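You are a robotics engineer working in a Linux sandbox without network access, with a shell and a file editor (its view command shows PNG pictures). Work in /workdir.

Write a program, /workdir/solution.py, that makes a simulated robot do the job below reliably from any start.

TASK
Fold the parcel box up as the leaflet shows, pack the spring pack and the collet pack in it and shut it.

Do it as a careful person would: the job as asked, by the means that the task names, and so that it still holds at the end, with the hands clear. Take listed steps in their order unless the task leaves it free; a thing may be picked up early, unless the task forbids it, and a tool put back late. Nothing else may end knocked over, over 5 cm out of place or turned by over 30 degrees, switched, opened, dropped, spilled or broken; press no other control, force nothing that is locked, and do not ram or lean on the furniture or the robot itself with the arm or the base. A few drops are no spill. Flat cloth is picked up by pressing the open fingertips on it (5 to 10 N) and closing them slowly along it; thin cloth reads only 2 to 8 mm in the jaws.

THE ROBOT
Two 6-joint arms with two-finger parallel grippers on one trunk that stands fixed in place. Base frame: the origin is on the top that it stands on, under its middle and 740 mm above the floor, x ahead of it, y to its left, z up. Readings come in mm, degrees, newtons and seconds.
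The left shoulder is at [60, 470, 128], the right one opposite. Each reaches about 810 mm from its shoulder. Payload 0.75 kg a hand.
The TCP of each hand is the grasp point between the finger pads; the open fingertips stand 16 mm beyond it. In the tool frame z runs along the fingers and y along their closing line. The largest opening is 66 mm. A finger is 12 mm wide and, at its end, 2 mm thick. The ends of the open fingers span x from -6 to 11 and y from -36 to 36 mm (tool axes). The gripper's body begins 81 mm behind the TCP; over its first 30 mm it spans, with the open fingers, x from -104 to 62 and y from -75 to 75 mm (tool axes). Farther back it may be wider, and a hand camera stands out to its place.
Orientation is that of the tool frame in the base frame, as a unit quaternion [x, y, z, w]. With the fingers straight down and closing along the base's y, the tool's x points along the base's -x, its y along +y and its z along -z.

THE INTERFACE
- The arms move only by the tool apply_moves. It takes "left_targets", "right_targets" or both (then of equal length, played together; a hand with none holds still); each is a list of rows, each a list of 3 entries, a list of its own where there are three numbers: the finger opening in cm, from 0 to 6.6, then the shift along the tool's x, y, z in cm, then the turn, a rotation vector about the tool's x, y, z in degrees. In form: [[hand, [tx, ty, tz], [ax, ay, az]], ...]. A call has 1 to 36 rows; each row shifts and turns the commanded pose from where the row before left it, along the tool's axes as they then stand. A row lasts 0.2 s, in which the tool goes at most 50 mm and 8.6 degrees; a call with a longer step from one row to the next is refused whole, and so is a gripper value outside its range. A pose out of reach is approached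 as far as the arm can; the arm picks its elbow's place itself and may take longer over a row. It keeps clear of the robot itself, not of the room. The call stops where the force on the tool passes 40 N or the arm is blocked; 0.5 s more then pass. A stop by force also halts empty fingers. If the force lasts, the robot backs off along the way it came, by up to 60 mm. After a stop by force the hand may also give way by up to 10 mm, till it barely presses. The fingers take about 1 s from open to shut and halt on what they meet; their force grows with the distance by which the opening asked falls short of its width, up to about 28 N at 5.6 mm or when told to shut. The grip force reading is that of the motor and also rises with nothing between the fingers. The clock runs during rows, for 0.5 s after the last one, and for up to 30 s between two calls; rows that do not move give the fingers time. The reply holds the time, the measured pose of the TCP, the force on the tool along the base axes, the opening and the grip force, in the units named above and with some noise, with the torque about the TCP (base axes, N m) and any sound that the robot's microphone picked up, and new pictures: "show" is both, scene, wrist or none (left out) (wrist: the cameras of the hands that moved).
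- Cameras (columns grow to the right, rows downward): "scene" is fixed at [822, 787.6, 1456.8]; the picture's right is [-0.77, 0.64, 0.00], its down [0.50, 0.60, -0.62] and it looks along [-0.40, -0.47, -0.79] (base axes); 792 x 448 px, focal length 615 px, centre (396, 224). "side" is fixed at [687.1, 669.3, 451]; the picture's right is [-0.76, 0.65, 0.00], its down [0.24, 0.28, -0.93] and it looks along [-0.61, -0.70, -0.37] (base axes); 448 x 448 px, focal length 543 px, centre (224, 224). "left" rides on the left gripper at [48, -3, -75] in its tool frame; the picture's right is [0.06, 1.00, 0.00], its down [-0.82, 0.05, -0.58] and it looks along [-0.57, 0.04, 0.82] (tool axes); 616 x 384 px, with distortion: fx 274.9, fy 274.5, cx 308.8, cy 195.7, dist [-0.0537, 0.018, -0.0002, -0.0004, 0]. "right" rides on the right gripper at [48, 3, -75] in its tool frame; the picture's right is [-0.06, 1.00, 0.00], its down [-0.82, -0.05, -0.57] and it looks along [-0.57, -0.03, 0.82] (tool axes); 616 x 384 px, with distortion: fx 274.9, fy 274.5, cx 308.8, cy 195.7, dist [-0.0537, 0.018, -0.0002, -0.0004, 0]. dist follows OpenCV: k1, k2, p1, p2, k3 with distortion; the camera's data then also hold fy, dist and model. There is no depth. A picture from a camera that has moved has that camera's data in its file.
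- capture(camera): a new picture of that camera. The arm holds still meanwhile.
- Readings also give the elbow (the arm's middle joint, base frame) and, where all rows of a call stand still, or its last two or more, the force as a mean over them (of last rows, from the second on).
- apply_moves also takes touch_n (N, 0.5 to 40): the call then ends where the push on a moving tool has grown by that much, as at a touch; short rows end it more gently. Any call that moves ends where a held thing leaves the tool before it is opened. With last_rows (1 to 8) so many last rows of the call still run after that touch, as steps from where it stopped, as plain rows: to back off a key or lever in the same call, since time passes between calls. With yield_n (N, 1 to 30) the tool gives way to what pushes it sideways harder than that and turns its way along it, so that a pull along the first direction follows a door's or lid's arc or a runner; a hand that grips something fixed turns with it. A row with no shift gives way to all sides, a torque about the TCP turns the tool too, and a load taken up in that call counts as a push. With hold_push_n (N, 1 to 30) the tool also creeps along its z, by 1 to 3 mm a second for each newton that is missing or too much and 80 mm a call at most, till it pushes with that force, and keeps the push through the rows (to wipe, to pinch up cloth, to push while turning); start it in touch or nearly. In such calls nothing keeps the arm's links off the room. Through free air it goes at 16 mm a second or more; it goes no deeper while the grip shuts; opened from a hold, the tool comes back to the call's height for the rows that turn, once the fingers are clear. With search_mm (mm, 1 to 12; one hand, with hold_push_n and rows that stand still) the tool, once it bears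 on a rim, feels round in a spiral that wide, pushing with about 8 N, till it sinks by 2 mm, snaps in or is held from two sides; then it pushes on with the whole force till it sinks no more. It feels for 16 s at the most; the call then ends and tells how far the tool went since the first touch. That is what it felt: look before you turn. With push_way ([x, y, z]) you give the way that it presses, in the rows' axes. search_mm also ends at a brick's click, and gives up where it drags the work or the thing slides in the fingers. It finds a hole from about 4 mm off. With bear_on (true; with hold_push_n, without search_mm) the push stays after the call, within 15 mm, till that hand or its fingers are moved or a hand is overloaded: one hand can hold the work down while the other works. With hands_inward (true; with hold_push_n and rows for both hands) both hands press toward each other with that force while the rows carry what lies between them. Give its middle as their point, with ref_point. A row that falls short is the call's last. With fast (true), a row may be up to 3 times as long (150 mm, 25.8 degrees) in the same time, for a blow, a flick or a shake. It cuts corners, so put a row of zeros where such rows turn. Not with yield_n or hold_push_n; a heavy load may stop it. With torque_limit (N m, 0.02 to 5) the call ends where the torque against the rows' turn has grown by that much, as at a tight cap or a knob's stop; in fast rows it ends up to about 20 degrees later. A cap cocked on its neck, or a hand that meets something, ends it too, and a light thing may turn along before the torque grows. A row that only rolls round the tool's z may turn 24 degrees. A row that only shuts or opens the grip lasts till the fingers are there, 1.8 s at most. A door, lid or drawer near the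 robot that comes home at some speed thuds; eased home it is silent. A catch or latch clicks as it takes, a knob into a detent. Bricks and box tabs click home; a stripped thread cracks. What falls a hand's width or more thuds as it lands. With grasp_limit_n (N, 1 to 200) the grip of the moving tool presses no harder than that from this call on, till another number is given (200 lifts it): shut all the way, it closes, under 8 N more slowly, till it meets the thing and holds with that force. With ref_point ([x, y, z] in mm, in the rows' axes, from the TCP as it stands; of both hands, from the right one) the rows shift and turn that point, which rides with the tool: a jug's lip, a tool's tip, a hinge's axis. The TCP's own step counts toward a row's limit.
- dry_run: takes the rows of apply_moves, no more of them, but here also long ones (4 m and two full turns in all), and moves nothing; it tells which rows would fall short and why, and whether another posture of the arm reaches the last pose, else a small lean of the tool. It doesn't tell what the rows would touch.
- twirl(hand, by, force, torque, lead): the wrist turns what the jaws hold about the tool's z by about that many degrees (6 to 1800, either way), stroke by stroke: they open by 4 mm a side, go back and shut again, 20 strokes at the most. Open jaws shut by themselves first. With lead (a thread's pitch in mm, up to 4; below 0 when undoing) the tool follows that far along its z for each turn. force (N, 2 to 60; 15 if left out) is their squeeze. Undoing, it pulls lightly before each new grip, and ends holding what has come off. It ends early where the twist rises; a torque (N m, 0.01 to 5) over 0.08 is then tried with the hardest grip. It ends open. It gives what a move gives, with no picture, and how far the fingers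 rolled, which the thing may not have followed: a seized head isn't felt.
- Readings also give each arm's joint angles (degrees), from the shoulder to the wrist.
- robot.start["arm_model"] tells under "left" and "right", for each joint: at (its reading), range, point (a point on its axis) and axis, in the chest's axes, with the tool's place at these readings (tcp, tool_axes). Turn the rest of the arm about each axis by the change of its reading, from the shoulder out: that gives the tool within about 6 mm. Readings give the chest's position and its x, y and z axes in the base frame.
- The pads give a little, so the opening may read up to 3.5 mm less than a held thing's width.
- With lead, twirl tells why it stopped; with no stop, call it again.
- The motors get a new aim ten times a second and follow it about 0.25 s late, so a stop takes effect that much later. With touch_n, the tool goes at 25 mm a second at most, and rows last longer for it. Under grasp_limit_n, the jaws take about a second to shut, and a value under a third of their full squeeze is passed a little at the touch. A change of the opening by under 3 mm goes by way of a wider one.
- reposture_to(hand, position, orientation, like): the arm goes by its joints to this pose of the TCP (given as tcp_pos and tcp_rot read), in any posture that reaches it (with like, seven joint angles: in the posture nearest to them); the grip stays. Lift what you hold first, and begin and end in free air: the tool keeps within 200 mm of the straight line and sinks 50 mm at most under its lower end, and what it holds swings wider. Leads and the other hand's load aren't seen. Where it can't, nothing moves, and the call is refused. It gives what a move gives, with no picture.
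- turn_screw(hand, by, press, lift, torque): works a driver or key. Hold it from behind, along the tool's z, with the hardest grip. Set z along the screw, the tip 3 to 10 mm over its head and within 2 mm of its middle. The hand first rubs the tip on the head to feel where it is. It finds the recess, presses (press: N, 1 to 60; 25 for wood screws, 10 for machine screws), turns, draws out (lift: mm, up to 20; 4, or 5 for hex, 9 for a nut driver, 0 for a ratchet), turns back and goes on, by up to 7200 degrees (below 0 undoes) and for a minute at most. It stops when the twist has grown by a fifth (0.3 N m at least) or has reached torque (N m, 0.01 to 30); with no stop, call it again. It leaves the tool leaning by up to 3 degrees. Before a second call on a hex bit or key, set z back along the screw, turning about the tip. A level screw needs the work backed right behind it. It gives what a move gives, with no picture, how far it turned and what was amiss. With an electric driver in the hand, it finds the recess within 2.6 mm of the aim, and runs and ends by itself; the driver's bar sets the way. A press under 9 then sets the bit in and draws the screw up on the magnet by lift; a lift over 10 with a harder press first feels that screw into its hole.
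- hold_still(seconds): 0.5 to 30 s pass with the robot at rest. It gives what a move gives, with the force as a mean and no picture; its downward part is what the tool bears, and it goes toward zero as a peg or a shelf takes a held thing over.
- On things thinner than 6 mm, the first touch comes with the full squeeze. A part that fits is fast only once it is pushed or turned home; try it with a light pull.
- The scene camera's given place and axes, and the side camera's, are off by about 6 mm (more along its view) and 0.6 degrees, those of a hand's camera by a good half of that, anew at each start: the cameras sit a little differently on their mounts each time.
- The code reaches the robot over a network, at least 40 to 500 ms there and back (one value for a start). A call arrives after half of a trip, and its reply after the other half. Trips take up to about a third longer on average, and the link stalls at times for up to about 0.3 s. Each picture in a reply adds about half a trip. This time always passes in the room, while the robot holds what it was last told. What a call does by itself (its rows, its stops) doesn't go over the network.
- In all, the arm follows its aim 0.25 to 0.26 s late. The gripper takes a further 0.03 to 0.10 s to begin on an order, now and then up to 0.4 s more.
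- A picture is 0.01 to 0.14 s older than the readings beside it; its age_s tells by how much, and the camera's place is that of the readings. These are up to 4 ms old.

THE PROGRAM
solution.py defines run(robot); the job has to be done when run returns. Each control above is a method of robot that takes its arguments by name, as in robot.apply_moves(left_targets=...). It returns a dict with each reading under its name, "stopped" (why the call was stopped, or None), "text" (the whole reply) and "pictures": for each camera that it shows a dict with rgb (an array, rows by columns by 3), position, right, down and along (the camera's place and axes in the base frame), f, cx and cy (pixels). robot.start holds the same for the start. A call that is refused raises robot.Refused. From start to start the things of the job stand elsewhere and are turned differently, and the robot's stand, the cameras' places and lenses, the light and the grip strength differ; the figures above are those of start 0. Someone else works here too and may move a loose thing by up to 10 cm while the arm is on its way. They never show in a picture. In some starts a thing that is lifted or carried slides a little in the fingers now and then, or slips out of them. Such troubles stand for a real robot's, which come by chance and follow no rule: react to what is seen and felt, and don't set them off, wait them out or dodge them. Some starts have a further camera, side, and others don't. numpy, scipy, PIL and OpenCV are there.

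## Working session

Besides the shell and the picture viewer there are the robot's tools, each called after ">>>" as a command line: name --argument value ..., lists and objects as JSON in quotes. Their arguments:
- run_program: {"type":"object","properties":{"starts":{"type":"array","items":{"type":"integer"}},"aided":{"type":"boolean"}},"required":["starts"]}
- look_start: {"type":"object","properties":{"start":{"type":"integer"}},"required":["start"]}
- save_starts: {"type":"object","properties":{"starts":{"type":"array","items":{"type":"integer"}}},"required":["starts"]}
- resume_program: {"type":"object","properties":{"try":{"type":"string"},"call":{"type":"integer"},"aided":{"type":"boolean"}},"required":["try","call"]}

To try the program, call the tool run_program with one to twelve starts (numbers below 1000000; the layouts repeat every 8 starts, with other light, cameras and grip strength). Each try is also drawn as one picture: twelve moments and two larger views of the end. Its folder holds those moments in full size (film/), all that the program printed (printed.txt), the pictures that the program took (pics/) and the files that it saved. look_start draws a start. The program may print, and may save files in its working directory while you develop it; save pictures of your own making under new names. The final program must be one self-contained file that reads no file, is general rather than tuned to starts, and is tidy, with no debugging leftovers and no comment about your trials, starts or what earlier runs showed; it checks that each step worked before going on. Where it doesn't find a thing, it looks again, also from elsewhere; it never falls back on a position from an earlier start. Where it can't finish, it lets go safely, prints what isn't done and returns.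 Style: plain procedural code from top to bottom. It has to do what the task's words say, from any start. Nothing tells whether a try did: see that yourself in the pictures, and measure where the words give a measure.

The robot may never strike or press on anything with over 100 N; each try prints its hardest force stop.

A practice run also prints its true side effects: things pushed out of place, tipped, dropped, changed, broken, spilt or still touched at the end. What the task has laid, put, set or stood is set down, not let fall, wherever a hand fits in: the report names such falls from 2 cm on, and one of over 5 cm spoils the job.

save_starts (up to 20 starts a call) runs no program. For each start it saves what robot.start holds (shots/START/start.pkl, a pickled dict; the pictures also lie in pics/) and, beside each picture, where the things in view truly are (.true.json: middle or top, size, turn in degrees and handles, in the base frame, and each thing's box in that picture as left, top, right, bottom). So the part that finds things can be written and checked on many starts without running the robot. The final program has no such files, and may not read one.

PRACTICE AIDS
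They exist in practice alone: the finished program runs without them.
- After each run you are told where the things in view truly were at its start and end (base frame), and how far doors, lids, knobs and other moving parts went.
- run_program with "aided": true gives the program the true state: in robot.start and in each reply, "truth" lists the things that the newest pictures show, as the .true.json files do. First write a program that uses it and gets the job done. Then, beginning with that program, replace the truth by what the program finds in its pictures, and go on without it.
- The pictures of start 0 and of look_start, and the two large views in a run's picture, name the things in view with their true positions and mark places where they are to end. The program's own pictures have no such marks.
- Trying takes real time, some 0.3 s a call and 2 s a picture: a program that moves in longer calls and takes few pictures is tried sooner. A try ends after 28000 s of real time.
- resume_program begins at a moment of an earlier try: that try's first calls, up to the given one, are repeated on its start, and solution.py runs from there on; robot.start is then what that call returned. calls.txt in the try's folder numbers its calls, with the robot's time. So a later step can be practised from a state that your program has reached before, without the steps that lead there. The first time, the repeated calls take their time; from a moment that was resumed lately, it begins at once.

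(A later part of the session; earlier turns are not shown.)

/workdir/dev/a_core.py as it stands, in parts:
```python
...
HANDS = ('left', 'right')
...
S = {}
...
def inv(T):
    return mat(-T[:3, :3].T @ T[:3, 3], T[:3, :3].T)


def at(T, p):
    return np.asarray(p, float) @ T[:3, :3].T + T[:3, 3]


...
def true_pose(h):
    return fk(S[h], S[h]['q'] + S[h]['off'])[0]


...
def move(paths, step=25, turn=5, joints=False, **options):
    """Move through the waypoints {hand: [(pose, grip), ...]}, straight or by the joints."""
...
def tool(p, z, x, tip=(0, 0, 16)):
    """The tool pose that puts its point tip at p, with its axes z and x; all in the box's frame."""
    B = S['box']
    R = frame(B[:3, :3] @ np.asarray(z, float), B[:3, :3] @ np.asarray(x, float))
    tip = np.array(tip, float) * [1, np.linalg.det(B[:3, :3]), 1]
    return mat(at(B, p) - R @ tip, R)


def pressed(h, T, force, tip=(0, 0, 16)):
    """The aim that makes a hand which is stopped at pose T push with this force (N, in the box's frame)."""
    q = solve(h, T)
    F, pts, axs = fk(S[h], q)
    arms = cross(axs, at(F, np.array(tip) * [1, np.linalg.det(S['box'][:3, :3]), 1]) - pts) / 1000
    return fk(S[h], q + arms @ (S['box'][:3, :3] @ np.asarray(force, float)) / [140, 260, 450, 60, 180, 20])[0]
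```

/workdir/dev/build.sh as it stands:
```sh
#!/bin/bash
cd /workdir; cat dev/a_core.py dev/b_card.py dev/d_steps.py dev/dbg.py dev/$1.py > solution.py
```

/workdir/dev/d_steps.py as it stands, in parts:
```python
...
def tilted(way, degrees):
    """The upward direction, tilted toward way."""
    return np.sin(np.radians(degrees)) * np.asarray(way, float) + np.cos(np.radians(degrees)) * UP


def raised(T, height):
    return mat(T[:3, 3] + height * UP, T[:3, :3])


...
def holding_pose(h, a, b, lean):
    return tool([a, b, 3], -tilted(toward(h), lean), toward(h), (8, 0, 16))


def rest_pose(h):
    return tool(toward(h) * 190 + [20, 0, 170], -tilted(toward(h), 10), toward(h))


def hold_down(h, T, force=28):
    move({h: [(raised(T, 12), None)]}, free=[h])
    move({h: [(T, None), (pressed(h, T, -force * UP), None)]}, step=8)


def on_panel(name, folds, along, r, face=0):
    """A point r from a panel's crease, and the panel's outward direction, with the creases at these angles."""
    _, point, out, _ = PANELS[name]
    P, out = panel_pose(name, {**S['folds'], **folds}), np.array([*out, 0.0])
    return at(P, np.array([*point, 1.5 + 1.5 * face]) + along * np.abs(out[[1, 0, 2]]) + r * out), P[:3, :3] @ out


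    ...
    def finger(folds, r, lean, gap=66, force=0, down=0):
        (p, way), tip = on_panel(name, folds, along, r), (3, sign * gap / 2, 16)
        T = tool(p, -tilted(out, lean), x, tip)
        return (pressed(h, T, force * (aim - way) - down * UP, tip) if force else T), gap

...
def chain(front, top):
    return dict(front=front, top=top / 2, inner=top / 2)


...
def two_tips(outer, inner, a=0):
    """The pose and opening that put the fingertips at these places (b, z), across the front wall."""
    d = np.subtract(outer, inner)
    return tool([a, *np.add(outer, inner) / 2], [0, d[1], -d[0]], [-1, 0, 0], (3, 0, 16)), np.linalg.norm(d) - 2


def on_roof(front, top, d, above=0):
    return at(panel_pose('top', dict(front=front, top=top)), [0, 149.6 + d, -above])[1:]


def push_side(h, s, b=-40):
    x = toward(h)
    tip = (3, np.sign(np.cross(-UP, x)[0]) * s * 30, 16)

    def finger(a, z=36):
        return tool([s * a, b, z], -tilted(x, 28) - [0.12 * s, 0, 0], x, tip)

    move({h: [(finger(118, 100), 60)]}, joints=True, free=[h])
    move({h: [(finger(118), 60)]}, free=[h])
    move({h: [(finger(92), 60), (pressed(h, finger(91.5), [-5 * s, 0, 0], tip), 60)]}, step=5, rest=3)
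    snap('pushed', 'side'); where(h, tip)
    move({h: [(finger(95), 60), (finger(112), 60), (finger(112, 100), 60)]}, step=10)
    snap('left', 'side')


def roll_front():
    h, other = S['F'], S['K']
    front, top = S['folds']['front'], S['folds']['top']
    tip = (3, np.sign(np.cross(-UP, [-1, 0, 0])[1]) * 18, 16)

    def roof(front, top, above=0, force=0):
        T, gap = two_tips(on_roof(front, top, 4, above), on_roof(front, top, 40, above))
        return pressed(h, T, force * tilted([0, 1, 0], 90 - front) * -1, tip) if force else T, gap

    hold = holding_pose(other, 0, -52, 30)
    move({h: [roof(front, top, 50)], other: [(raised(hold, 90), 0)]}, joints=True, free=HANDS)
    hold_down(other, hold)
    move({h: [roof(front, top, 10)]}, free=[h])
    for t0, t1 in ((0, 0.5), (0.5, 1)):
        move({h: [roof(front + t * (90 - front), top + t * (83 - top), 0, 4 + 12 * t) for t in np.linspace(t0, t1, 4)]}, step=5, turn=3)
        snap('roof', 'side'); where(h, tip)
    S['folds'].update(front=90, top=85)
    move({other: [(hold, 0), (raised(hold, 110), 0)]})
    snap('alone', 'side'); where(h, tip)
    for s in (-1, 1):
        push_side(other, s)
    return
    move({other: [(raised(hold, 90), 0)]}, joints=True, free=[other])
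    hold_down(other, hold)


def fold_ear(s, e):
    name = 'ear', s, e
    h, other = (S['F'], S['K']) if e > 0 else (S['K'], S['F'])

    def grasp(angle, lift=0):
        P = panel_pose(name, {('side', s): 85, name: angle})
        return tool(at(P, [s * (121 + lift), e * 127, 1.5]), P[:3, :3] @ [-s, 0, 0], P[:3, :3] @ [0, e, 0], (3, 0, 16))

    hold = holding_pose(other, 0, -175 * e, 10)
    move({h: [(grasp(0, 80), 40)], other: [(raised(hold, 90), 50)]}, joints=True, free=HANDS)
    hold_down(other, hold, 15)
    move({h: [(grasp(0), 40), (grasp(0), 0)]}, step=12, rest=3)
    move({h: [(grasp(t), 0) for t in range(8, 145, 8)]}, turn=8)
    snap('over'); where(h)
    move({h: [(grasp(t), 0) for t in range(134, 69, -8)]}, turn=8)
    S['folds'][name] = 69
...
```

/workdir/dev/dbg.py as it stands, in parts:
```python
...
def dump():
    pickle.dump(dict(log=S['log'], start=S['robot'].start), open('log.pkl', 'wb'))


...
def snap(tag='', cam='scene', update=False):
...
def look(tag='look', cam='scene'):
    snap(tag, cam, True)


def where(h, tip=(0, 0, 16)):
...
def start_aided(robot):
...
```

```bash
cd /workdir; python3 - <<'E'
s=open('dev/d_steps.py').read()
s=s.replace("pressed(h, finger(91.5), [-5 * s, 0, 0], tip)","pressed(h, finger(86), [-5 * s, 0, 0], tip)")
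s=s.replace("roof(front + t * (90 - front), top + t * (83 - top), 0, 4 + 12 * t)","roof(front + t * (84 - front), top + t * (91 - top), 0, 4 + 16 * t)")
s=s.replace("on_roof(front, top, 40, above)","on_roof(front, top, 42, above)").replace("[-1, 0, 0])[1]) * 18, 16)","[-1, 0, 0])[1]) * 19, 16)")
s=s.replace("""    return
    move({other: [(raised(hold, 90), 0)]}, joints=True, free=[other])
    hold_down(other, hold)
""","""    move({other: [(raised(hold, 90), 0)]}, joints=True, free=[other])
    hold_down(other, hold)
    snap('held', 'side'); where(h, tip)

    def inner(angle):
        return on_panel('inner', dict(front=90, top=90, inner=angle), 0, 35, -1)[0][1:] + [0, 0]

    for outer, angle in (((98, 61), 12), ((110, 58), 18), ((104, 42), 35), ((100, 28), 55), ((98, 22), 75)):
        move({h: [two_tips(outer, inner(angle))]}, step=4, turn=3, rest=2)
        snap(f'roll{angle}', 'side'); where(h)
    T, _ = two_tips((98, 20), (88, 20))
    move({h: [(T, 0)]}, step=2, turn=3, rest=4)
    snap('shut', 'side'); where(h)
    S['folds'].update(chain(90, 180))
    move({h: [(T, 40)]}, rest=3)
    move({h: [(raised(T, 60), 40)], other: [(hold, 0), (raised(hold, 90), 0)]})
    move({k: [(rest_pose(k), 66)] for k in HANDS}, joints=True, free=HANDS)
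    look('front')
""")
open('dev/d_steps.py','w').write(s)
E
dev/build.sh exp5; FOLDS="side=70 ear=70 front=54 top=67" python3 dev/mock.py 2 219,-52,180;  FOLDS="side=70 ear=70 front=54 top=67" python3 dev/mock.py 7 222,25,0
```

```text
20 roll_front:500 l.rail-r.big=1
21 roll_front:500 l.rail-r.big=1
22 roll_front:500 l.rail-r.big=2
23 roll_front:500 l.rail-r.big=8
calls 28 time 62
20 roll_front:500 l.big-r.rail=1
21 roll_front:500 l.big-r.rail=1
22 roll_front:500 l.big-r.rail=2
23 roll_front:500 l.big-r.rail=8
calls 28 time 61
```

```bash
cd /workdir; sed -i 's/hold = holding_pose(other, 0, -52, 30)/hold = holding_pose(other, 0, -78, 26)/' dev/d_steps.py; dev/build.sh exp5; FOLDS="side=70 ear=70 front=54 top=67" python3 dev/mock.py 2 219,-52,180;  FOLDS="side=90 ear=70 front=54 top=67" python3 dev/mock.py 7 222,25,0
```

```text
20 roll_front:500 l.rail-r.big=3
21 roll_front:500 l.rail-r.big=2
22 roll_front:500 l.rail-r.big=4
calls 28 time 62
20 roll_front:500 l.big-r.rail=3
21 roll_front:500 l.big-r.rail=2
22 roll_front:500 l.big-r.rail=4
calls 28 time 61
```

>>> resume_program --try "021_start2" --call 144 --aided true

```text
start 2: the program ran to its end; ended at 366 s after 44 calls; force stops 1, the hardest at 41 N; side effects: none; picture: runs/024_start2/film.png
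truly, at the start (base frame, mm): parcel box middle [190.0, -6.0, 2.0], turned 177.0 degrees; spring pack middle [42.0, 240.0, 9.0], turned -176.0 degrees; parcel box inside top [190.0, -8.0, 3.0], turned 177.0 degrees; collet pack middle [198.0, 307.0, 9.0], turned -153.0 degrees; parcel box left lid wing middle [284.0, -257.0, 2.0], turned to 0.0 degrees (shut 90.0, open 0.0); parcel box lid flap middle [170.0, -360.0, 2.0], turned to 0.0 degrees (shut 90.0, open 0.0); parcel box inner wall middle [201.0, 176.0, 2.0], turned to -0.0 degrees (shut 90.0, open 0.0); parcel box lid middle [176.0, -247.0, 2.0], turned to 0.0 degrees (shut 90.0, open 0.0); parcel box wall top middle [199.0, 147.0, 2.0], turned to -0.0 degrees (shut 90.0, open 0.0); parcel box left front ear middle [315.0, 110.0, 2.0], turned to -0.0 degrees (shut 90.0, open 0.0); parcel box front wall middle [197.0, 117.0, 2.0], turned to -0.0 degrees (shut 90.0, open 0.0); parcel box left back ear middle [301.0, -135.0, 2.0], turned to 0.0 degrees (shut 90.0, open 0.0); parcel box right front ear middle [79.0, 123.0, 2.0], turned to -0.0 degrees (shut 90.0, open 0.0); parcel box right lid wing middle [68.0, -244.0, 2.0], turned to 0.0 degrees (shut 90.0, open 0.0)
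truly, at the end (base frame, mm): parcel box middle [217.0, -40.0, 2.0], turned 180.0 degrees; spring pack middle [42.0, 240.0, 9.0], turned -176.0 degrees; parcel box inside top [217.0, -42.0, 3.0], turned 180.0 degrees; collet pack middle [198.0, 307.0, 9.0], turned -153.0 degrees; parcel box inner wall middle [217.0, 64.0, 66.0], turned to 20.6 degrees (shut 90.0, open 0.0); parcel box wall top middle [217.0, 86.0, 47.0], turned to 67.1 degrees (shut 90.0, open 0.0); parcel box front wall middle [217.0, 72.0, 23.0], turned to 54.0 degrees (shut 90.0, open 0.0); parcel box left front ear middle [290.0, 60.0, 36.0], turned to 76.2 degrees (shut 90.0, open 0.0); parcel box right front ear middle [143.0, 60.0, 37.0], turned to 77.3 degrees (shut 90.0, open 0.0); parcel box left back ear middle [291.0, -144.0, 35.0], turned to 69.7 degrees (shut 90.0, open 0.0); parcel box lid middle [217.0, -281.0, 2.0], turned to -0.0 degrees (shut 90.0, open 0.0); parcel box right back ear middle [141.0, -143.0, 36.0], turned to 70.2 degrees (shut 90.0, open 0.0); parcel box back wall middle [217.0, -163.0, 2.0], turned to -0.0 degrees (shut 90.0, open 0.0); parcel box left lid wing middle [325.0, -285.0, 2.0], turned to 0.2 degrees (shut 90.0, open 0.0); parcel box right lid wing middle [109.0, -285.0, 2.0], turned to 0.2 degrees (shut 90.0, open 0.0); parcel box left side middle [317.0, -40.0, 27.0], turned to 71.3 degrees (shut 90.0, open 0.0)
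truly, parts that move: parcel box left lid wing turns from 90 (shut) to 0 (open) degrees: 0 at the start, 0 to 0.2 on the way, 0.2 at the end; parcel box lid flap turns from 90 (shut) to 0 (open) degrees: 0 at the start, 0 to 0 on the way, 0 at the end; parcel box inner wall turns from 90 (shut) to 0 (open) degrees: -0 at the start, -0 to 46 on the way, 20.6 at the end; parcel box lid turns from 90 (shut) to 0 (open) degrees: 0 at the start, -0.2 to 0.2 on the way, -0 at the end; parcel box wall top turns from 90 (shut) to 0 (open) degrees: -0 at the start, -0 to 98.7 on the way, 67.1 at the end; parcel box left front ear turns from 90 (shut) to 0 (open) degrees: -0 at the start, -0 to 132.4 on the way, 76.2 at the end; parcel box front wall turns from 90 (shut) to 0 (open) degrees: -0 at the start, -0 to 90.8 on the way, 54 at the end; parcel box left back ear turns from 90 (shut) to 0 (open) degrees: 0 at the start, 0 to 69.7 on the way, 69.7 at the end
[1] start (219.2,-52.3,0.1)  e++=76 e+-=70 e-+=75 e--=70 front=54 inner=2 s+=71 top=67
[8] roof (219.2,-52.2,-0.0)  e++=92 e-+=94 front=71 s-=68 top=75
   l at[ -0.5 111.8  54.3] off[ 2.9 -3.7  9.4] F[-1.7  8.   7.2] g36.3
[10] roof (219.2,-52.2,-0.0)  e++=129 e-+=132 front=91 inner=4 s+=80 s-=79 top=77
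   l at[-0.3 93.7 57.8] off[ 3.1 -9.6 20. ] F[ 0.   1.7 13.3] g37.0
[12] alone (219.2,-52.2,-0.0) 
   l at[-0.3 93.6 57.3] off[ 3.1 -9.7 19.5] F[-0.6  1.5 13. ] g37.0
[16] pushed (222.4,-50.6,1.5)  e++=132 e-+=90 s+=83 s-=92 top=81
   r at[-85.7 -40.4  36.4] off[-5.6  0.2 -0.2] F[-9.2 -9.9  2.2] g60.7
[18] left (222.4,-50.4,1.5)  s-=89
[22] pushed (217.2,-50.2,-0.6)  e++=90 inner=2 s+=92 top=84
   r at[ 90.4 -43.2  36.3] off[11.7 -5.7  1.6] F[12.   1.5 -1.6] g60.4
[24] left (216.8,-50.2,-0.6)  s+=89
[28] held (216.8,-50.2,-0.6) 
   l at[-1.5 96.2 55.7] off[ 1.9 -7.  18. ] F[ 0.3  1.1 18.1] g36.1
[30] roll12 (216.8,-50.2,-0.6)  front=86 inner=5 top=92
   l at[ 2.  75.8 59. ] off[-1.  -0.8  4.1] F[-3.4 12.1 -1.5] g42.9
[32] roll18 (216.8,-50.2,-0.6)  top=95
   l at[ 2.  80.4 56.3] off[-1.  -2.6  4.7] F[  3.6 -14.    1.8] g54.1
[34] roll35 (216.8,-50.2,-0.6) 
   l at[ 1.8 78.7 52.3] off[-1.2 -3.4 13.5] F[  2.7 -10.5   8.3] g42.2
[36] roll55 (216.8,-50.2,-0.6)  e++=94 e-+=94 front=91 inner=2 top=89
   l at[ 2.  81.3 54.8] off[-1.  -2.9 27.5] F[-0.8  1.9 19.4] g30.9
[38] roll75 (217.0,-50.2,-0.6)  e++=98 e-+=97
   l at[ 1.7 86.5 54.9] off[-1.3 -2.1 33.4] F[-3.5  8.4 26.5] g19.7
STOP  stopped in row 2 (left hand): the force on the tool passed its limit at 41 N (the readings are from after the stop); the commanded pose is now the measured one []
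[40] shut (217.2,-50.8,-0.6) 
   l at[ 2.8 90.7 56. ] off[0. 0. 0.] F[-1.1  4.4  2.6] g15.2
[44] front (217.2,-40.3,0.1)  e++=76 e-+=77 front=54 inner=21 s+=71 top=67
```

```bash
cd /workdir; python3 - <<'E'
s=open('dev/d_steps.py').read()
s=s.replace("""    for outer, angle in (((98, 61), 12), ((110, 58), 18), ((104, 42), 35), ((100, 28), 55), ((98, 22), 75)):""","""    for outer, angle in (((99, 61), 10), ((110, 58), 14), ((109, 44), 22), ((106, 36), 34), ((103, 29), 48), ((101, 24), 62), ((99, 21), 75)):""")
s=s.replace("hold = holding_pose(other, 0, -78, 26)","hold = holding_pose(other, 0, -70, 34)")
open('dev/d_steps.py','w').write(s)
E
dev/build.sh exp5;  FOLDS="side=90 ear=70 front=54 top=67" python3 dev/mock.py 7 222,25,0
```

```text
20 roll_front:500 l.big-r.rail=9
calls 30 time 64
```

>>> resume_program --try "021_start2" --call 144 --aided true

```text
start 2: the program ran to its end; ended at 371 s after 48 calls; force stops 0; side effects: none; picture: runs/025_start2/film.png
truly, at the start (base frame, mm): parcel box middle [190.0, -6.0, 2.0], turned 177.0 degrees; spring pack middle [42.0, 240.0, 9.0], turned -176.0 degrees; parcel box inside top [190.0, -8.0, 3.0], turned 177.0 degrees; collet pack middle [198.0, 307.0, 9.0], turned -153.0 degrees; parcel box left lid wing middle [284.0, -257.0, 2.0], turned to 0.0 degrees (shut 90.0, open 0.0); parcel box lid flap middle [170.0, -360.0, 2.0], turned to 0.0 degrees (shut 90.0, open 0.0); parcel box inner wall middle [201.0, 176.0, 2.0], turned to -0.0 degrees (shut 90.0, open 0.0); parcel box lid middle [176.0, -247.0, 2.0], turned to 0.0 degrees (shut 90.0, open 0.0); parcel box wall top middle [199.0, 147.0, 2.0], turned to -0.0 degrees (shut 90.0, open 0.0); parcel box left front ear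 middle [315.0, 110.0, 2.0], turned to -0.0 degrees (shut 90.0, open 0.0); parcel box front wall middle [197.0, 117.0, 2.0], turned to -0.0 degrees (shut 90.0, open 0.0); parcel box left back ear middle [301.0, -135.0, 2.0], turned to 0.0 degrees (shut 90.0, open 0.0); parcel box right front ear middle [79.0, 123.0, 2.0], turned to -0.0 degrees (shut 90.0, open 0.0); parcel box right lid wing middle [68.0, -244.0, 2.0], turned to 0.0 degrees (shut 90.0, open 0.0)
truly, at the end (base frame, mm): parcel box middle [218.0, -51.0, 2.0], turned 180.0 degrees; spring pack middle [42.0, 240.0, 9.0], turned -176.0 degrees; parcel box inside top [218.0, -52.0, 3.0], turned 180.0 degrees; collet pack middle [198.0, 307.0, 9.0], turned -153.0 degrees; parcel box inner wall middle [218.0, 52.0, 64.0], turned to 28.5 degrees (shut 90.0, open 0.0); parcel box wall top middle [218.0, 76.0, 47.0], turned to 65.2 degrees (shut 90.0, open 0.0); parcel box front wall middle [218.0, 62.0, 23.0], turned to 53.5 degrees (shut 90.0, open 0.0); parcel box left front ear middle [291.0, 49.0, 36.0], turned to 77.1 degrees (shut 90.0, open 0.0); parcel box left back ear middle [291.0, -154.0, 35.0], turned to 69.7 degrees (shut 90.0, open 0.0); parcel box lid middle [217.0, -292.0, 2.0], turned to 0.0 degrees (shut 90.0, open 0.0); parcel box right front ear middle [144.0, 48.0, 37.0], turned to 79.5 degrees (shut 90.0, open 0.0); parcel box back wall middle [217.0, -174.0, 2.0], turned to -0.0 degrees (shut 90.0, open 0.0); parcel box right back ear middle [142.0, -153.0, 36.0], turned to 70.2 degrees (shut 90.0, open 0.0); parcel box left lid wing middle [325.0, -296.0, 2.0], turned to 0.2 degrees (shut 90.0, open 0.0); parcel box right lid wing middle [109.0, -295.0, 2.0], turned to 0.2 degrees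 (shut 90.0, open 0.0); parcel box lid flap middle [216.0, -405.0, 2.0], turned to 0.0 degrees (shut 90.0, open 0.0)
truly, parts that move: parcel box left lid wing turns from 90 (shut) to 0 (open) degrees: 0 at the start, 0 to 0.2 on the way, 0.2 at the end; parcel box lid flap turns from 90 (shut) to 0 (open) degrees: 0 at the start, 0 to 0 on the way, 0 at the end; parcel box inner wall turns from 90 (shut) to 0 (open) degrees: -0 at the start, -0 to 59.3 on the way, 28.5 at the end; parcel box lid turns from 90 (shut) to 0 (open) degrees: 0 at the start, -0.2 to 0 on the way, 0 at the end; parcel box wall top turns from 90 (shut) to 0 (open) degrees: -0 at the start, -0 to 98.7 on the way, 65.2 at the end; parcel box left front ear turns from 90 (shut) to 0 (open) degrees: -0 at the start, -0 to 132.3 on the way, 77.1 at the end; parcel box front wall turns from 90 (shut) to 0 (open) degrees: -0 at the start, -0 to 91.1 on the way, 53.5 at the end; parcel box left back ear turns from 90 (shut) to 0 (open) degrees: 0 at the start, 0 to 69.7 on the way, 69.7 at the end
[1] start (219.2,-52.3,0.1)  e++=76 e+-=70 e-+=75 e--=70 front=54 inner=2 s+=71 top=67
[8] roof (219.2,-52.0,-0.0)  e++=92 e-+=94 front=72 s-=68 top=74
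   l at[ -0.2 111.6  54.5] off[ 3.3 -3.8  9.7] F[-2.2  7.   7.4] g36.4
[10] roof (219.2,-52.0,-0.0)  e++=130 e-+=133 front=91 inner=4 s+=80 s-=79 top=77
   l at[ 0.1 93.5 57.6] off[ 3.5 -9.8 19.8] F[ 0.3  2.2 13.6] g37.1
[12] alone (219.2,-52.0,-0.0) 
   l at[ 0.  93.6 57. ] off[ 3.4 -9.6 19.3] F[ 0.2  1.7 13.1] g36.7
[16] pushed (222.4,-50.4,1.5)  e++=132 e-+=90 s+=83 s-=92 top=80
   r at[-86.2 -39.7  35.8] off[-6.   0.9 -0.7] F[-8.3 -8.3  1.1] g60.5
[18] left (222.4,-50.4,1.5)  s-=89
[22] pushed (217.6,-50.4,-0.3)  e++=90 inner=2 s+=92 top=83
   r at[ 91.1 -42.6  39.1] off[12.4 -5.1  4.4] F[11.7  1.2 -1.2] g60.8
[24] left (217.6,-50.4,-0.3)  s+=89
[28] held (217.6,-50.4,-0.3) 
   l at[-1.1 96.2 55.6] off[ 2.3 -7.1 17.9] F[-0.2  0.9 17.8] g35.8
[30] roll10 (217.6,-50.4,-0.3)  front=86 inner=6 top=91
   l at[ 2.1 76.5 58.6] off[-0.9 -0.5  3.1] F[-3.8 12.7  0.5] g43.4
[32] roll14 (217.6,-50.4,-0.3)  top=94
   l at[ 2.1 80.7 57.2] off[-0.9 -1.9  4.5] F[  3.6 -13.1   0.2] g53.7
[34] roll22 (217.6,-50.4,-0.3) 
   l at[ 1.9 80.9 49.4] off[-1.1 -2.   6. ] F[ 2.1 -8.7  1.3] g50.6
[36] roll34 (217.6,-50.4,-0.3)  inner=11 top=97
   l at[ 1.7 80.2 44.8] off[-1.3 -2.8  8.7] F[ 4.1 -8.9  2.3] g43.9
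[38] roll48 (217.6,-50.4,-0.3)  front=90 inner=13
   l at[ 2.  81.5 42.9] off[-1.  -2.6 13.6] F[ 0.3 -6.2  7.7] g37.0
[40] roll62 (217.6,-50.4,-0.3)  inner=22 top=99
   l at[ 2.1 84.  40.6] off[-0.9 -2.5 16.4] F[ 0.4 -2.1 14.5] g29.9
[42] roll75 (217.6,-50.4,-0.3)  inner=42
   l at[ 2.3 88.9 39.4] off[-0.7 -0.2 18.4] F[-2.2  6.8 20.8] g19.6
[44] shut (217.6,-50.6,-0.3)  inner=59
   l at[ 2.4 91.5 39.2] off[-0.6 -1.5 19.2] F[-2.   1.6 15.2] g14.1
[48] front (217.7,-50.7,-0.3)  e++=77 e-+=80 front=54 inner=28 top=65
```

```bash
cd /workdir; python3 - <<'E'
s=open('dev/d_steps.py').read()
i=s.index("    def inner(angle):"); j=s.index("    snap('shut'")
s=s[:i]+'''    def straddle(outer, angle, force=10):
        T, gap = two_tips(outer, on_panel('inner', dict(front=90, top=90, inner=angle), 0, 31, -1)[0][1:])
        return pressed(h, T, [0, -4 * np.sin(np.radians(angle)), -force * np.cos(np.radians(angle))]), gap

    move({h: [straddle((98, 60), 6), straddle((109, 58), 6), straddle((108, 40), 6), straddle((100, 26), 8)]}, step=5, turn=4)
    snap('astride', 'side'); where(h)
    for angle in (20, 35, 50, 65):
        move({h: [straddle((99, 26), angle)]}, step=4, turn=3, rest=2)
        snap(f'roll{angle}', 'side'); where(h)
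    T, _ = two_tips((98, 24), (88, 24))
    move({h: [(pressed(h, T, [0, -4, -3]), 12)]}, step=2, turn=3, rest=2)
    snap('near', 'side'); where(h)
    move({h: [(None, 0)]}, rest=4)
'''+s[j:]
open('dev/d_steps.py','w').write(s)
E
dev/build.sh exp5;  FOLDS="side=90 ear=70 front=54 top=67" python3 dev/mock.py 7 222,25,0
```

```text
calls 29 time 64
```

>>> resume_program --try "021_start2" --call 144 --aided true

```text
start 2: the program ran to its end; ended at 370 s after 46 calls; force stops 0; side effects: none; picture: runs/026_start2/film.png
truly, at the start (base frame, mm): parcel box middle [190.0, -6.0, 2.0], turned 177.0 degrees; spring pack middle [42.0, 240.0, 9.0], turned -176.0 degrees; parcel box inside top [190.0, -8.0, 3.0], turned 177.0 degrees; collet pack middle [198.0, 307.0, 9.0], turned -153.0 degrees; parcel box left lid wing middle [284.0, -257.0, 2.0], turned to 0.0 degrees (shut 90.0, open 0.0); parcel box lid flap middle [170.0, -360.0, 2.0], turned to 0.0 degrees (shut 90.0, open 0.0); parcel box inner wall middle [201.0, 176.0, 2.0], turned to -0.0 degrees (shut 90.0, open 0.0); parcel box lid middle [176.0, -247.0, 2.0], turned to 0.0 degrees (shut 90.0, open 0.0); parcel box wall top middle [199.0, 147.0, 2.0], turned to -0.0 degrees (shut 90.0, open 0.0); parcel box left front ear middle [315.0, 110.0, 2.0], turned to -0.0 degrees (shut 90.0, open 0.0); parcel box front wall middle [197.0, 117.0, 2.0], turned to -0.0 degrees (shut 90.0, open 0.0); parcel box left back ear middle [301.0, -135.0, 2.0], turned to 0.0 degrees (shut 90.0, open 0.0); parcel box right front ear middle [79.0, 123.0, 2.0], turned to -0.0 degrees (shut 90.0, open 0.0); parcel box right lid wing middle [68.0, -244.0, 2.0], turned to 0.0 degrees (shut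 90.0, open 0.0)
truly, at the end (base frame, mm): parcel box middle [218.0, -40.0, 2.0], turned 180.0 degrees; spring pack middle [42.0, 240.0, 9.0], turned -176.0 degrees; parcel box inside top [218.0, -42.0, 3.0], turned 180.0 degrees; collet pack middle [198.0, 307.0, 9.0], turned -153.0 degrees; parcel box inner wall middle [218.0, 63.0, 63.0], turned to 32.8 degrees (shut 90.0, open 0.0); parcel box wall top middle [218.0, 87.0, 47.0], turned to 63.5 degrees (shut 90.0, open 0.0); parcel box front wall middle [218.0, 72.0, 23.0], turned to 52.9 degrees (shut 90.0, open 0.0); parcel box left front ear middle [290.0, 59.0, 35.0], turned to 78.3 degrees (shut 90.0, open 0.0); parcel box right front ear middle [145.0, 58.0, 36.0], turned to 80.7 degrees (shut 90.0, open 0.0); parcel box left back ear middle [291.0, -144.0, 35.0], turned to 69.7 degrees (shut 90.0, open 0.0); parcel box lid middle [218.0, -282.0, 2.0], turned to -0.0 degrees (shut 90.0, open 0.0); parcel box right back ear middle [144.0, -144.0, 36.0], turned to 70.2 degrees (shut 90.0, open 0.0); parcel box back wall middle [218.0, -164.0, 2.0], turned to 0.0 degrees (shut 90.0, open 0.0); parcel box left lid wing middle [326.0, -285.0, 2.0], turned to 0.2 degrees (shut 90.0, open 0.0); parcel box right lid wing middle [110.0, -285.0, 2.0], turned to 0.2 degrees (shut 90.0, open 0.0); parcel box lid flap middle [218.0, -395.0, 2.0], turned to 0.3 degrees (shut 90.0, open 0.0)
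truly, parts that move: parcel box left lid wing turns from 90 (shut) to 0 (open) degrees: 0 at the start, 0 to 0.2 on the way, 0.2 at the end; parcel box lid flap turns from 90 (shut) to 0 (open) degrees: 0 at the start, 0 to 0.3 on the way, 0.3 at the end; parcel box inner wall turns from 90 (shut) to 0 (open) degrees: -0 at the start, -0 to 64.1 on the way, 32.8 at the end; parcel box lid turns from 90 (shut) to 0 (open) degrees: 0 at the start, -0.2 to 0.2 on the way, -0 at the end; parcel box wall top turns from 90 (shut) to 0 (open) degrees: -0 at the start, -0 to 97.6 on the way, 63.5 at the end; parcel box left front ear turns from 90 (shut) to 0 (open) degrees: -0 at the start, -0 to 132.1 on the way, 78.3 at the end; parcel box front wall turns from 90 (shut) to 0 (open) degrees: -0 at the start, -0 to 90.3 on the way, 52.9 at the end; parcel box left back ear turns from 90 (shut) to 0 (open) degrees: 0 at the start, 0 to 69.7 on the way, 69.7 at the end
[1] start (219.2,-52.3,0.1)  e++=76 e+-=70 e-+=75 e--=70 front=54 inner=2 s+=71 top=67
[8] roof (219.2,-52.2,-0.0)  e++=92 e-+=93 front=70 s-=68 top=76
   l at[ -1. 113.  54.] off[ 2.5 -2.5  9.2] F[-0.8  5.9  6.7] g36.8
[10] roof (219.2,-52.0,-0.0)  e++=128 e-+=132 front=90 inner=4 s+=80 s-=78 top=77
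   l at[-0.7 94.5 57.7] off[ 2.7 -8.8 20. ] F[ 0.3  2.3 13.6] g37.0
[12] alone (218.8,-52.0,-0.0) 
   l at[-0.7 94.4 57.3] off[ 2.7 -8.8 19.5] F[ 0.3  1.7 13.2] g37.0
[16] pushed (222.2,-50.2,1.8)  e++=132 e-+=90 s+=83 s-=91 top=81
   r at[-85.9 -39.4  36.5] off[-5.7  1.2 -0. ] F[-8.  -8.   0.4] g60.9
[18] left (222.2,-50.2,1.8)  s-=89
[22] pushed (216.6,-50.0,-0.2)  e++=90 inner=2 s+=92 top=83
   r at[ 90.5 -42.9  34.1] off[11.7 -5.4 -0.6] F[12.4  1.3 -1.6] g60.8
[24] left (216.6,-49.8,-0.3)  s+=89
[28] held (216.6,-50.0,-0.5) 
   l at[-2.3 97.1 55.8] off[ 1.1 -6.2 18. ] F[ 0.3  1.1 18.5] g35.7
[30] astride (216.6,-49.6,-0.3)  front=87 inner=10 top=97
   l at[-0.8 81.4 34.5] off[-1.4 -2.6  6.7] F[ 3.1 -7.2  0.4] g46.7
[32] roll20 (216.6,-49.6,-0.3)  inner=18
   l at[ 0.2 81.7 32.2] off[-0.5 -1.7  6.6] F[-2.2  5.3  5.4] g42.2
STOP  stopped in row 3 (left hand): the held thing left the tool; the commanded pose is now the measured one []
[34] roll35 (216.6,-49.6,-0.3)  inner=30
   l at[-0.1 84.1 28.9] off[0. 0. 0.] F[ 2.7 -4.6  4.7] g36.6
STOP  stopped in row 3 (left hand): the held thing left the tool; the commanded pose is now the measured one []
[36] roll50 (217.2,-50.0,-0.6)  inner=42
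   l at[ 0.8 86.6 26.1] off[0. 0. 0.] F[ 3.5 -7.2  2.3] g32.0
STOP  stopped in row 3 (left hand): the held thing left the tool; the commanded pose is now the measured one []
[38] roll65 (217.2,-50.4,-0.5)  inner=54
   l at[ 1.1 87.9 24. ] off[0. 0. 0.] F[ 1.1 -7.4  2.9] g25.7
[40] near (217.2,-49.6,-0.1)  front=89 inner=64
   l at[ 0.6 90.7 25.8] off[ 0.1 -0.4  3.3] F[-2.7  7.4  2. ] g18.6
[42] shut (217.2,-49.6,-0.1) 
   l at[ 0.6 90.7 25.9] off[ 0.1 -0.3  3.4] F[-3.6  7.9  3. ] g18.5
[46] front (218.0,-40.3,-0.0)  e++=78 e-+=81 front=53 inner=33 top=64
```

```bash
cd /workdir; tail -8 runs/026_start2/calls.txt; python3 - <<'E'
import pickle
D=pickle.load(open('runs/026_start2/log.pkl','rb'))
print(D['log'][40]['r']['text']); print(D['log'][32]['r']['text'])
E
cat > dev/exp6.py <<'E'


def run(robot):
    start_aided(robot)
    try:
        h = S['F']
        where(h)
        S[h]['grip'] = 0
        p = at(inv(S['box']), at(true_pose(h), [3, 0, 16]))
        z = (inv(S['box']) @ true_pose(h))[:3, 2]
        lean = np.degrees(np.arctan2(-z[1], -z[2]))
        print('lean', lean)
        for d in (5, 10, 15, 5, -5, 0):
            move({h: [(tool(p, -tilted([0, 1, 0], lean + d), [-1, 0, 0], (3, 0, 16)), 0)]}, turn=3, rest=3)
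            snap(f'lean{d}', 'side'); where(h)
            print(S['last']['text'].split('\n')[0][:200])
    finally:
        dump()
E
dev/build.sh exp6
```

```text
183 360.0 s apply_moves
184 360.1 s capture
185 361.7 s apply_moves
186 361.7 s capture
187 363.1 s apply_moves
188 365.3 s apply_moves
189 369.9 s apply_moves
190 369.9 s capture
t: 361.7
left_tcp_pos: [218.2, 36.0, 43.2]
left_tcp_rot: [0.016, 1.0, -0.016, 0.0]
left_wrist_force: [-3.6, 7.9, 3.0]
left_mean force: [-2.65, 7.33, 2.42]
left_moment: [-0.75, -0.04, 0.01]
left_grip_width: 18.5
left_finger_force: 26.6
left_joint angles: [69.7, 26.0, 0.0, 89.4, 0.8, 62.9, 67.5]
left_elbow: [125.1, 295.6, 374.7]
right_tcp_pos: [215.4, -123.1, 19.3]
right_tcp_rot: [0.708, -0.643, -0.204, -0.208]
right_wrist_force: [0.1, -0.1, -0.4]
right_mean force: [0.07, -0.08, -0.59]
right_moment: [-0.02, -0.05, -0.07]
right_grip_width: 0.0
right_finger_force: 22.0
right_joint angles: [55.9, 7.0, 0.0, 134.0, 62.3, 21.8, -95.3]
right_elbow: [114.1, -392.7, 418.7]
left joints allow a turn about the tool's z of: [240.0, -100.0]
chest position: [-0.0, 0.1, 128.2]
chest axes: [[1.0, 0.0, 0.0], [0.0, 1.0, 0.0], [0.0, 0.0, 1.0]]
stops so far: 1, the hardest at 51 N
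t: 355.4
left_tcp_pos: [219.0, 36.1, 45.8]
left_tcp_rot: [0.018, 0.978, -0.208, 0.001]
left_wrist_force: [2.7, -4.6, 4.7]
left_moment: [0.21, 0.18, -0.1]
left_grip_width: 36.6
left_finger_force: 1.6
left_joint angles: [65.6, 16.2, 0.0, 108.6, 17.7, 34.5, 50.7]
left_elbow: [120.5, 339.7, 398.2]
right_tcp_pos: [215.1, -123.2, 18.9]
right_tcp_rot: [0.708, -0.643, -0.204, -0.208]
right_wrist_force: [-1.3, -0.7, 4.7]
right_moment: [-0.13, -0.15, -0.08]
right_grip_width: 0.0
right_finger_force: 22.4
right_joint angles: [55.9, 7.1, 0.0, 134.0, 62.3, 21.8, -95.2]
right_elbow: [113.8, -390.1, 418.7]
left joints allow a turn about the tool's z of: [220.0, -120.0]
chest position: [-0.0, 0.1, 128.2]
chest axes: [[1.0, 0.0, 0.0001], [0.0, 1.0, 0.0], [-0.0001, 0.0, 1.0]]
stops so far: 1, the hardest at 51 N
stopped in row 3 (left hand): the held thing left the tool; the commanded pose is now the measured one
```

>>> resume_program --try "026_start2" --call 186 --aided true

```text
start 2: the program ran to its end; ended at 373 s after 13 calls; force stops 0; side effects: spares parcel front is still touched; spares parcel inner is still touched; picture: runs/027_start2/film.png
truly, at the start (base frame, mm): parcel box middle [190.0, -6.0, 2.0], turned 177.0 degrees; spring pack middle [42.0, 240.0, 9.0], turned -176.0 degrees; parcel box inside top [190.0, -8.0, 3.0], turned 177.0 degrees; collet pack middle [198.0, 307.0, 9.0], turned -153.0 degrees; parcel box left lid wing middle [284.0, -257.0, 2.0], turned to 0.0 degrees (shut 90.0, open 0.0); parcel box lid flap middle [170.0, -360.0, 2.0], turned to 0.0 degrees (shut 90.0, open 0.0); parcel box inner wall middle [201.0, 176.0, 2.0], turned to -0.0 degrees (shut 90.0, open 0.0); parcel box lid middle [176.0, -247.0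, 2.0], turned to 0.0 degrees (shut 90.0, open 0.0); parcel box wall top middle [199.0, 147.0, 2.0], turned to -0.0 degrees (shut 90.0, open 0.0); parcel box left front ear middle [315.0, 110.0, 2.0], turned to -0.0 degrees (shut 90.0, open 0.0); parcel box front wall middle [197.0, 117.0, 2.0], turned to -0.0 degrees (shut 90.0, open 0.0); parcel box left back ear middle [301.0, -135.0, 2.0], turned to 0.0 degrees (shut 90.0, open 0.0); parcel box right front ear middle [79.0, 123.0, 2.0], turned to -0.0 degrees (shut 90.0, open 0.0); parcel box right lid wing middle [68.0, -244.0, 2.0], turned to 0.0 degrees (shut 90.0, open 0.0)
truly, at the end (base frame, mm): parcel box middle [218.0, -53.0, 2.0], turned 180.0 degrees; spring pack middle [42.0, 240.0, 9.0], turned -176.0 degrees; parcel box inside top [218.0, -54.0, 3.0], turned 180.0 degrees; collet pack middle [198.0, 307.0, 9.0], turned -153.0 degrees; parcel box inner wall middle [218.0, 33.0, 31.0], turned to 93.5 degrees (shut 90.0, open 0.0); parcel box wall top middle [218.0, 41.0, 55.0], turned to 76.3 degrees (shut 90.0, open 0.0); parcel box front wall middle [218.0, 44.0, 28.0], turned to 89.0 degrees (shut 90.0, open 0.0); parcel box back wall middle [217.0, -176.0, 2.0], turned to 0.0 degrees (shut 90.0, open 0.0); parcel box left front ear middle [281.0, 41.0, 29.0], turned to 89.5 degrees (shut 90.0, open 0.0); parcel box left back ear middle [282.0, -156.0, 29.0], turned to 69.7 degrees (shut 90.0, open 0.0); parcel box right back ear middle [153.0, -156.0, 29.0], turned to 70.2 degrees (shut 90.0, open 0.0); parcel box left side middle [310.0, -53.0, 28.0], turned to 88.4 degrees (shut 90.0, open 0.0); parcel box right side middle [125.0, -52.0, 28.0], turned to 88.3 degrees (shut 90.0, open 0.0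); parcel box lid middle [217.0, -294.0, 2.0], turned to -0.0 degrees (shut 90.0, open 0.0); parcel box left lid wing middle [325.0, -298.0, 2.0], turned to 0.2 degrees (shut 90.0, open 0.0); parcel box right lid wing middle [109.0, -297.0, 2.0], turned to 0.2 degrees (shut 90.0, open 0.0)
truly, parts that move: parcel box left lid wing turns from 90 (shut) to 0 (open) degrees: 0 at the start, 0 to 0.2 on the way, 0.2 at the end; parcel box lid flap turns from 90 (shut) to 0 (open) degrees: 0 at the start, 0 to 0 on the way, 0 at the end; parcel box inner wall turns from 90 (shut) to 0 (open) degrees: -0 at the start, -0 to 93.5 on the way, 93.5 at the end; parcel box lid turns from 90 (shut) to 0 (open) degrees: 0 at the start, -0.2 to 0.2 on the way, -0 at the end; parcel box wall top turns from 90 (shut) to 0 (open) degrees: -0 at the start, -0 to 97.6 on the way, 76.3 at the end; parcel box left front ear turns from 90 (shut) to 0 (open) degrees: -0 at the start, -0 to 132.1 on the way, 89.5 at the end; parcel box front wall turns from 90 (shut) to 0 (open) degrees: -0 at the start, -0 to 90.3 on the way, 89 at the end; parcel box left back ear turns from 90 (shut) to 0 (open) degrees: 0 at the start, 0 to 69.7 on the way, 69.7 at the end
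[1] start (217.2,-49.6,-0.1)  e++=90 e+-=70 e-+=90 e--=70 front=89 inner=64 s+=90 s-=90 top=96
   l at[ 2.5 88.  25.8] off[0. 0. 0.] F[-2.4  7.2  2.7] g18.4
lean 0.8313533550134697
[3] lean5 (217.2,-50.0,-0.0) 
   l at[ 2.4 88.2 26.4] off[-0.1  0.2  0.6] F[ 3.  -6.8  8.1] g17.9
t: 363.4
[5] lean10 (217.2,-50.0,-0.0)  inner=66
   l at[ 2.2 88.5 27.2] off[-0.3  0.6  1.3] F[ 2.1 -6.5  8.7] g17.5
t: 365.1
[7] lean15 (217.2,-50.0,-0.0)  top=94
   l at[ 2.3 88.8 28. ] off[-0.2  0.8  2.1] F[ 0.7 -1.6 10.3] g17.4
t: 366.7
[9] lean5 (217.6,-51.6,-0.3) 
   l at[ 3.1 87.  26.5] off[ 0.5 -0.9  0.7] F[-3.5 10.6 11.7] g17.3
t: 368.8
[11] lean-5 (217.6,-51.6,-0.3) 
   l at[ 2.9 86.8 25.3] off[ 0.4 -1.2 -0.5] F[-2.7  8.1  8.7] g19.6
t: 370.9
[13] lean0 (217.6,-52.6,-0.3)  inner=93 s+=88 s-=88 top=76
   l at[ 2.9 87.8 25.7] off[ 0.4 -0.1 -0.2] F[ 4.9 -9.6  5.1] g13.9
t: 372.5
```

```bash
cd /workdir; python3 - <<'E'
s=open('dev/d_steps.py').read()
i=s.index("    def straddle(outer"); j=s.index("    S['folds'].update(chain(90, 180))")
s=s[:i]+'''    def straddle(outer, angle, force=6):
        T, gap = two_tips(outer, on_panel('inner', dict(front=90, top=90, inner=angle), 0, 42, -1)[0][1:])
        return pressed(h, T, [0, -6 * np.sin(np.radians(angle)), -force * np.cos(np.radians(angle))]), gap

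    move({h: [straddle((98, 60), 4), straddle((109, 58), 6), straddle((108, 36), 6), straddle((101, 16), 8)]}, step=5, turn=4)
    snap('astride', 'side'); where(h)
    for angle in (20, 35, 50, 65):
        move({h: [straddle((99, 15), angle)]}, step=4, turn=3, rest=2)
        snap(f'roll{angle}', 'side'); where(h)
    T, _ = two_tips((98, 14), (88, 14))
    move({h: [(pressed(h, T, [0, -3, 0]), None)]}, step=2, turn=3, rest=2)
    for limit in (10, 15, 20, 200):
        move({h: [(None, 0)]}, rest=8, grasp_limit_n=limit)
        snap(f'shut{limit}', 'side'); where(h)
        print(S['last']['text'].split('stops so far')[1], S['last'][h + '_finger_force'])
'''+s[j:]
s=s.replace("on_roof(front, top, 42, above)","on_roof(front, top, 48, above)").replace("[-1, 0, 0])[1]) * 19, 16)","[-1, 0, 0])[1]) * 22, 16)")
open('dev/d_steps.py','w').write(s)
E
dev/build.sh exp5;  FOLDS="side=90 ear=70 front=54 top=67" python3 dev/mock.py 7 222,25,0 2>&1 | tail
```

```text
  File "/workdir/dev/mock.py", line 73, in <module>
    M.run(R); print('calls',R.n,'time',round(R.t))
    ~~~~~^^^
  File "/workdir/solution.py", line 632, in run
    roll_front()
    ~~~~~~~~~~^^
  File "/workdir/solution.py", line 510, in roll_front
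    print(S['last']['text'].split('stops so far')[1], S['last'][h + '_finger_force'])
          ~~~~~~~~~~~~~~~~~~~~~~~~~~~~~~~~~~~~~~~^^^
IndexError: list index out of range
```

>>> resume_program --try "021_start2" --call 144 --aided true

```text
start 2: the program ran to its end; ended at 379 s after 51 calls; force stops 0; side effects: none; picture: runs/028_start2/film.png
truly, at the start (base frame, mm): parcel box middle [190.0, -6.0, 2.0], turned 177.0 degrees; spring pack middle [42.0, 240.0, 9.0], turned -176.0 degrees; parcel box inside top [190.0, -8.0, 3.0], turned 177.0 degrees; collet pack middle [198.0, 307.0, 9.0], turned -153.0 degrees; parcel box left lid wing middle [284.0, -257.0, 2.0], turned to 0.0 degrees (shut 90.0, open 0.0); parcel box lid flap middle [170.0, -360.0, 2.0], turned to 0.0 degrees (shut 90.0, open 0.0); parcel box inner wall middle [201.0, 176.0, 2.0], turned to -0.0 degrees (shut 90.0, open 0.0); parcel box lid middle [176.0, -247.0, 2.0], turned to 0.0 degrees (shut 90.0, open 0.0); parcel box wall top middle [199.0, 147.0, 2.0], turned to -0.0 degrees (shut 90.0, open 0.0); parcel box left front ear middle [315.0, 110.0, 2.0], turned to -0.0 degrees (shut 90.0, open 0.0); parcel box front wall middle [197.0, 117.0, 2.0], turned to -0.0 degrees (shut 90.0, open 0.0); parcel box left back ear middle [301.0, -135.0, 2.0], turned to 0.0 degrees (shut 90.0, open 0.0); parcel box right front ear middle [79.0, 123.0, 2.0], turned to -0.0 degrees (shut 90.0, open 0.0); parcel box right lid wing middle [68.0, -244.0, 2.0], turned to 0.0 degrees (shut 90.0, open 0.0)
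truly, at the end (base frame, mm): parcel box middle [220.0, -42.0, 2.0], turned 180.0 degrees; spring pack middle [42.0, 240.0, 9.0], turned -176.0 degrees; parcel box inside top [220.0, -43.0, 3.0], turned 180.0 degrees; collet pack middle [198.0, 307.0, 9.0], turned -153.0 degrees; parcel box inner wall middle [220.0, 62.0, 63.0], turned to 36.1 degrees (shut 90.0, open 0.0); parcel box wall top middle [221.0, 86.0, 47.0], turned to 62.1 degrees (shut 90.0, open 0.0); parcel box front wall middle [220.0, 71.0, 23.0], turned to 52.5 degrees (shut 90.0, open 0.0); parcel box left front ear middle [292.0, 57.0, 35.0], turned to 79.4 degrees (shut 90.0, open 0.0); parcel box right front ear middle [148.0, 56.0, 36.0], turned to 82.5 degrees (shut 90.0, open 0.0); parcel box left back ear middle [292.0, -145.0, 35.0], turned to 69.7 degrees (shut 90.0, open 0.0); parcel box lid middle [218.0, -283.0, 2.0], turned to 0.0 degrees (shut 90.0, open 0.0); parcel box right back ear middle [145.0, -144.0, 36.0], turned to 70.2 degrees (shut 90.0, open 0.0); parcel box back wall middle [219.0, -165.0, 2.0], turned to -0.0 degrees (shut 90.0, open 0.0); parcel box left lid wing middle [326.0, -287.0, 2.0], turned to 0.2 degrees (shut 90.0, open 0.0); parcel box right lid wing middle [110.0, -286.0, 2.0], turned to 0.2 degrees (shut 90.0, open 0.0); parcel box lid flap middle [218.0, -396.0, 2.0], turned to 0.1 degrees (shut 90.0, open 0.0)
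truly, parts that move: parcel box left lid wing turns from 90 (shut) to 0 (open) degrees: 0 at the start, 0 to 0.2 on the way, 0.2 at the end; parcel box lid flap turns from 90 (shut) to 0 (open) degrees: 0 at the start, 0 to 0.1 on the way, 0.1 at the end; parcel box inner wall turns from 90 (shut) to 0 (open) degrees: -0 at the start, -0 to 69.3 on the way, 36.1 at the end; parcel box lid turns from 90 (shut) to 0 (open) degrees: 0 at the start, -0.2 to 0.2 on the way, 0 at the end; parcel box wall top turns from 90 (shut) to 0 (open) degrees: -0 at the start, -0 to 97.7 on the way, 62.1 at the end; parcel box left front ear turns from 90 (shut) to 0 (open) degrees: -0 at the start, -0 to 132.3 on the way, 79.4 at the end; parcel box front wall turns from 90 (shut) to 0 (open) degrees: -0 at the start, -0 to 91.7 on the way, 52.5 at the end; parcel box left back ear turns from 90 (shut) to 0 (open) degrees: 0 at the start, 0 to 69.7 on the way, 69.7 at the end
[1] start (219.2,-52.3,0.1)  e++=76 e+-=70 e-+=75 e--=70 front=54 inner=2 s+=71 top=67
[8] roof (219.2,-52.0,-0.0)  e++=92 e-+=94 front=71 s-=68 top=74
   l at[ -0.8 112.1  54.3] off[ 2.7 -3.3  9.4] F[-2.1  5.7  6.1] g42.1
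[10] roof (219.2,-52.0,-0.0)  e++=131 e-+=134 front=92 inner=6 s+=81 s-=80 top=76
   l at[-0.4 93.5 56.7] off[ 2.9 -9.7 19. ] F[-0.3  1.7 12.5] g43.1
[12] alone (219.2,-52.0,-0.0) 
   l at[-0.5 93.5 56.3] off[ 2.9 -9.6 18.5] F[ 0.2  0.5 12. ] g42.9
[16] pushed (222.2,-50.2,1.2)  e-+=90 s+=83 s-=91 top=80
   r at[-86.1 -39.9  36.6] off[-6.   0.6  0.1] F[-8.7 -8.2  1. ] g60.4
[18] left (222.4,-50.2,1.4)  inner=4 s-=89
[22] pushed (215.8,-50.2,-0.6)  e++=90 inner=2 s+=91 top=83
   r at[ 89.  -43.5  34.2] off[10.3 -5.9 -0.5] F[12.   1.8 -2.7] g60.9
[24] left (215.6,-50.2,-0.8)  s+=89
[28] held (215.6,-50.4,-0.9) 
   l at[-2.2 96.5 55.7] off[ 1.2 -6.6 17.9] F[-0.1  1.7 16.6] g41.8
[30] astride (215.6,-50.2,-0.8)  front=87 inner=7 top=95
   l at[-0.5 75.1 31.3] off[-1.9 -1.8  4.8] F[ 4.1 -8.4 -1.4] g60.9
[32] roll20 (215.6,-50.2,-0.8)  inner=15 top=98
   l at[-0.4 75.9 26.8] off[-1.5 -0.   4. ] F[-2.9  7.7  3. ] g54.4
STOP  stopped in row 5 (left hand): the held thing left the tool; the commanded pose is now the measured one []
[34] roll35 (216.4,-50.0,-0.8)  inner=28
   l at[ 0.1 77.9 22.1] off[0. 0. 0.] F[ 0.4  0.5 -0.1] g47.3
STOP  stopped in row 4 (left hand): the held thing left the tool; the commanded pose is now the measured one []
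[36] roll50 (216.8,-51.0,-1.2)  inner=42
   l at[ 1.2 81.1 17.2] off[0. 0. 0.] F[ 2.8 -7.1  2.6] g39.5
STOP  stopped in row 3 (left hand): the held thing left the tool; the commanded pose is now the measured one []
[38] roll65 (216.8,-51.6,-1.1)  front=89 inner=57
   l at[ 0.8 85.5 12.3] off[0. 0. 0.] F[ 2.7 -9.4  2.4] g29.5
[41] shut10 (218.8,-48.0,-0.6)  inner=63
   l at[ 2.3 90.7 16.2] off[0.8 0.1 1.1] F[-0.8  5.3  0.8] g22.9
: 1, the hardest at 51 N 8.0
[43] shut15 (218.8,-48.2,-0.6)  top=96
   l at[ 2.3 90.5 16. ] off[ 0.8 -0.1  0.9] F[-1.9  3.5  4.5] g22.3
: 1, the hardest at 51 N 13.6
[45] shut20 (219.0,-48.2,-0.6) 
   l at[ 2.3 90.5 16. ] off[ 0.8 -0.1  0.9] F[-1.1  3.7  5. ] g22.5
: 1, the hardest at 51 N 16.8
[47] shut200 (219.2,-48.8,-0.6)  inner=69 top=92
   l at[ 2.4 90.4 16. ] off[ 0.9 -0.2  0.9] F[-1.3  4.8  2.4] g21.5
: 1, the hardest at 51 N 25.9
[51] front (219.7,-41.7,-0.3)  e++=79 e-+=82 front=52 inner=36 top=62
```

```bash
cd /workdir; cat > dev/exp6.py <<'E'


def run(robot):
    start_aided(robot)
    try:
        h = S['F']
        where(h)
        S[h]['grip'] = 0
        T = true_pose(h)
        for f in (6, 12, 18, 24, 0):
            move({h: [(pressed(h, T, [0, f, 0]), 0)]}, step=3, rest=4)
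            snap(f'pull{f}', 'side'); where(h)
            print(S['last']['text'].split('stops so far')[1][25:])
        move({h: [(None, 40)]}, rest=4)
        snap('open', 'side')
    finally:
        dump()
E
dev/build.sh exp6
```

```text
(no output)
```

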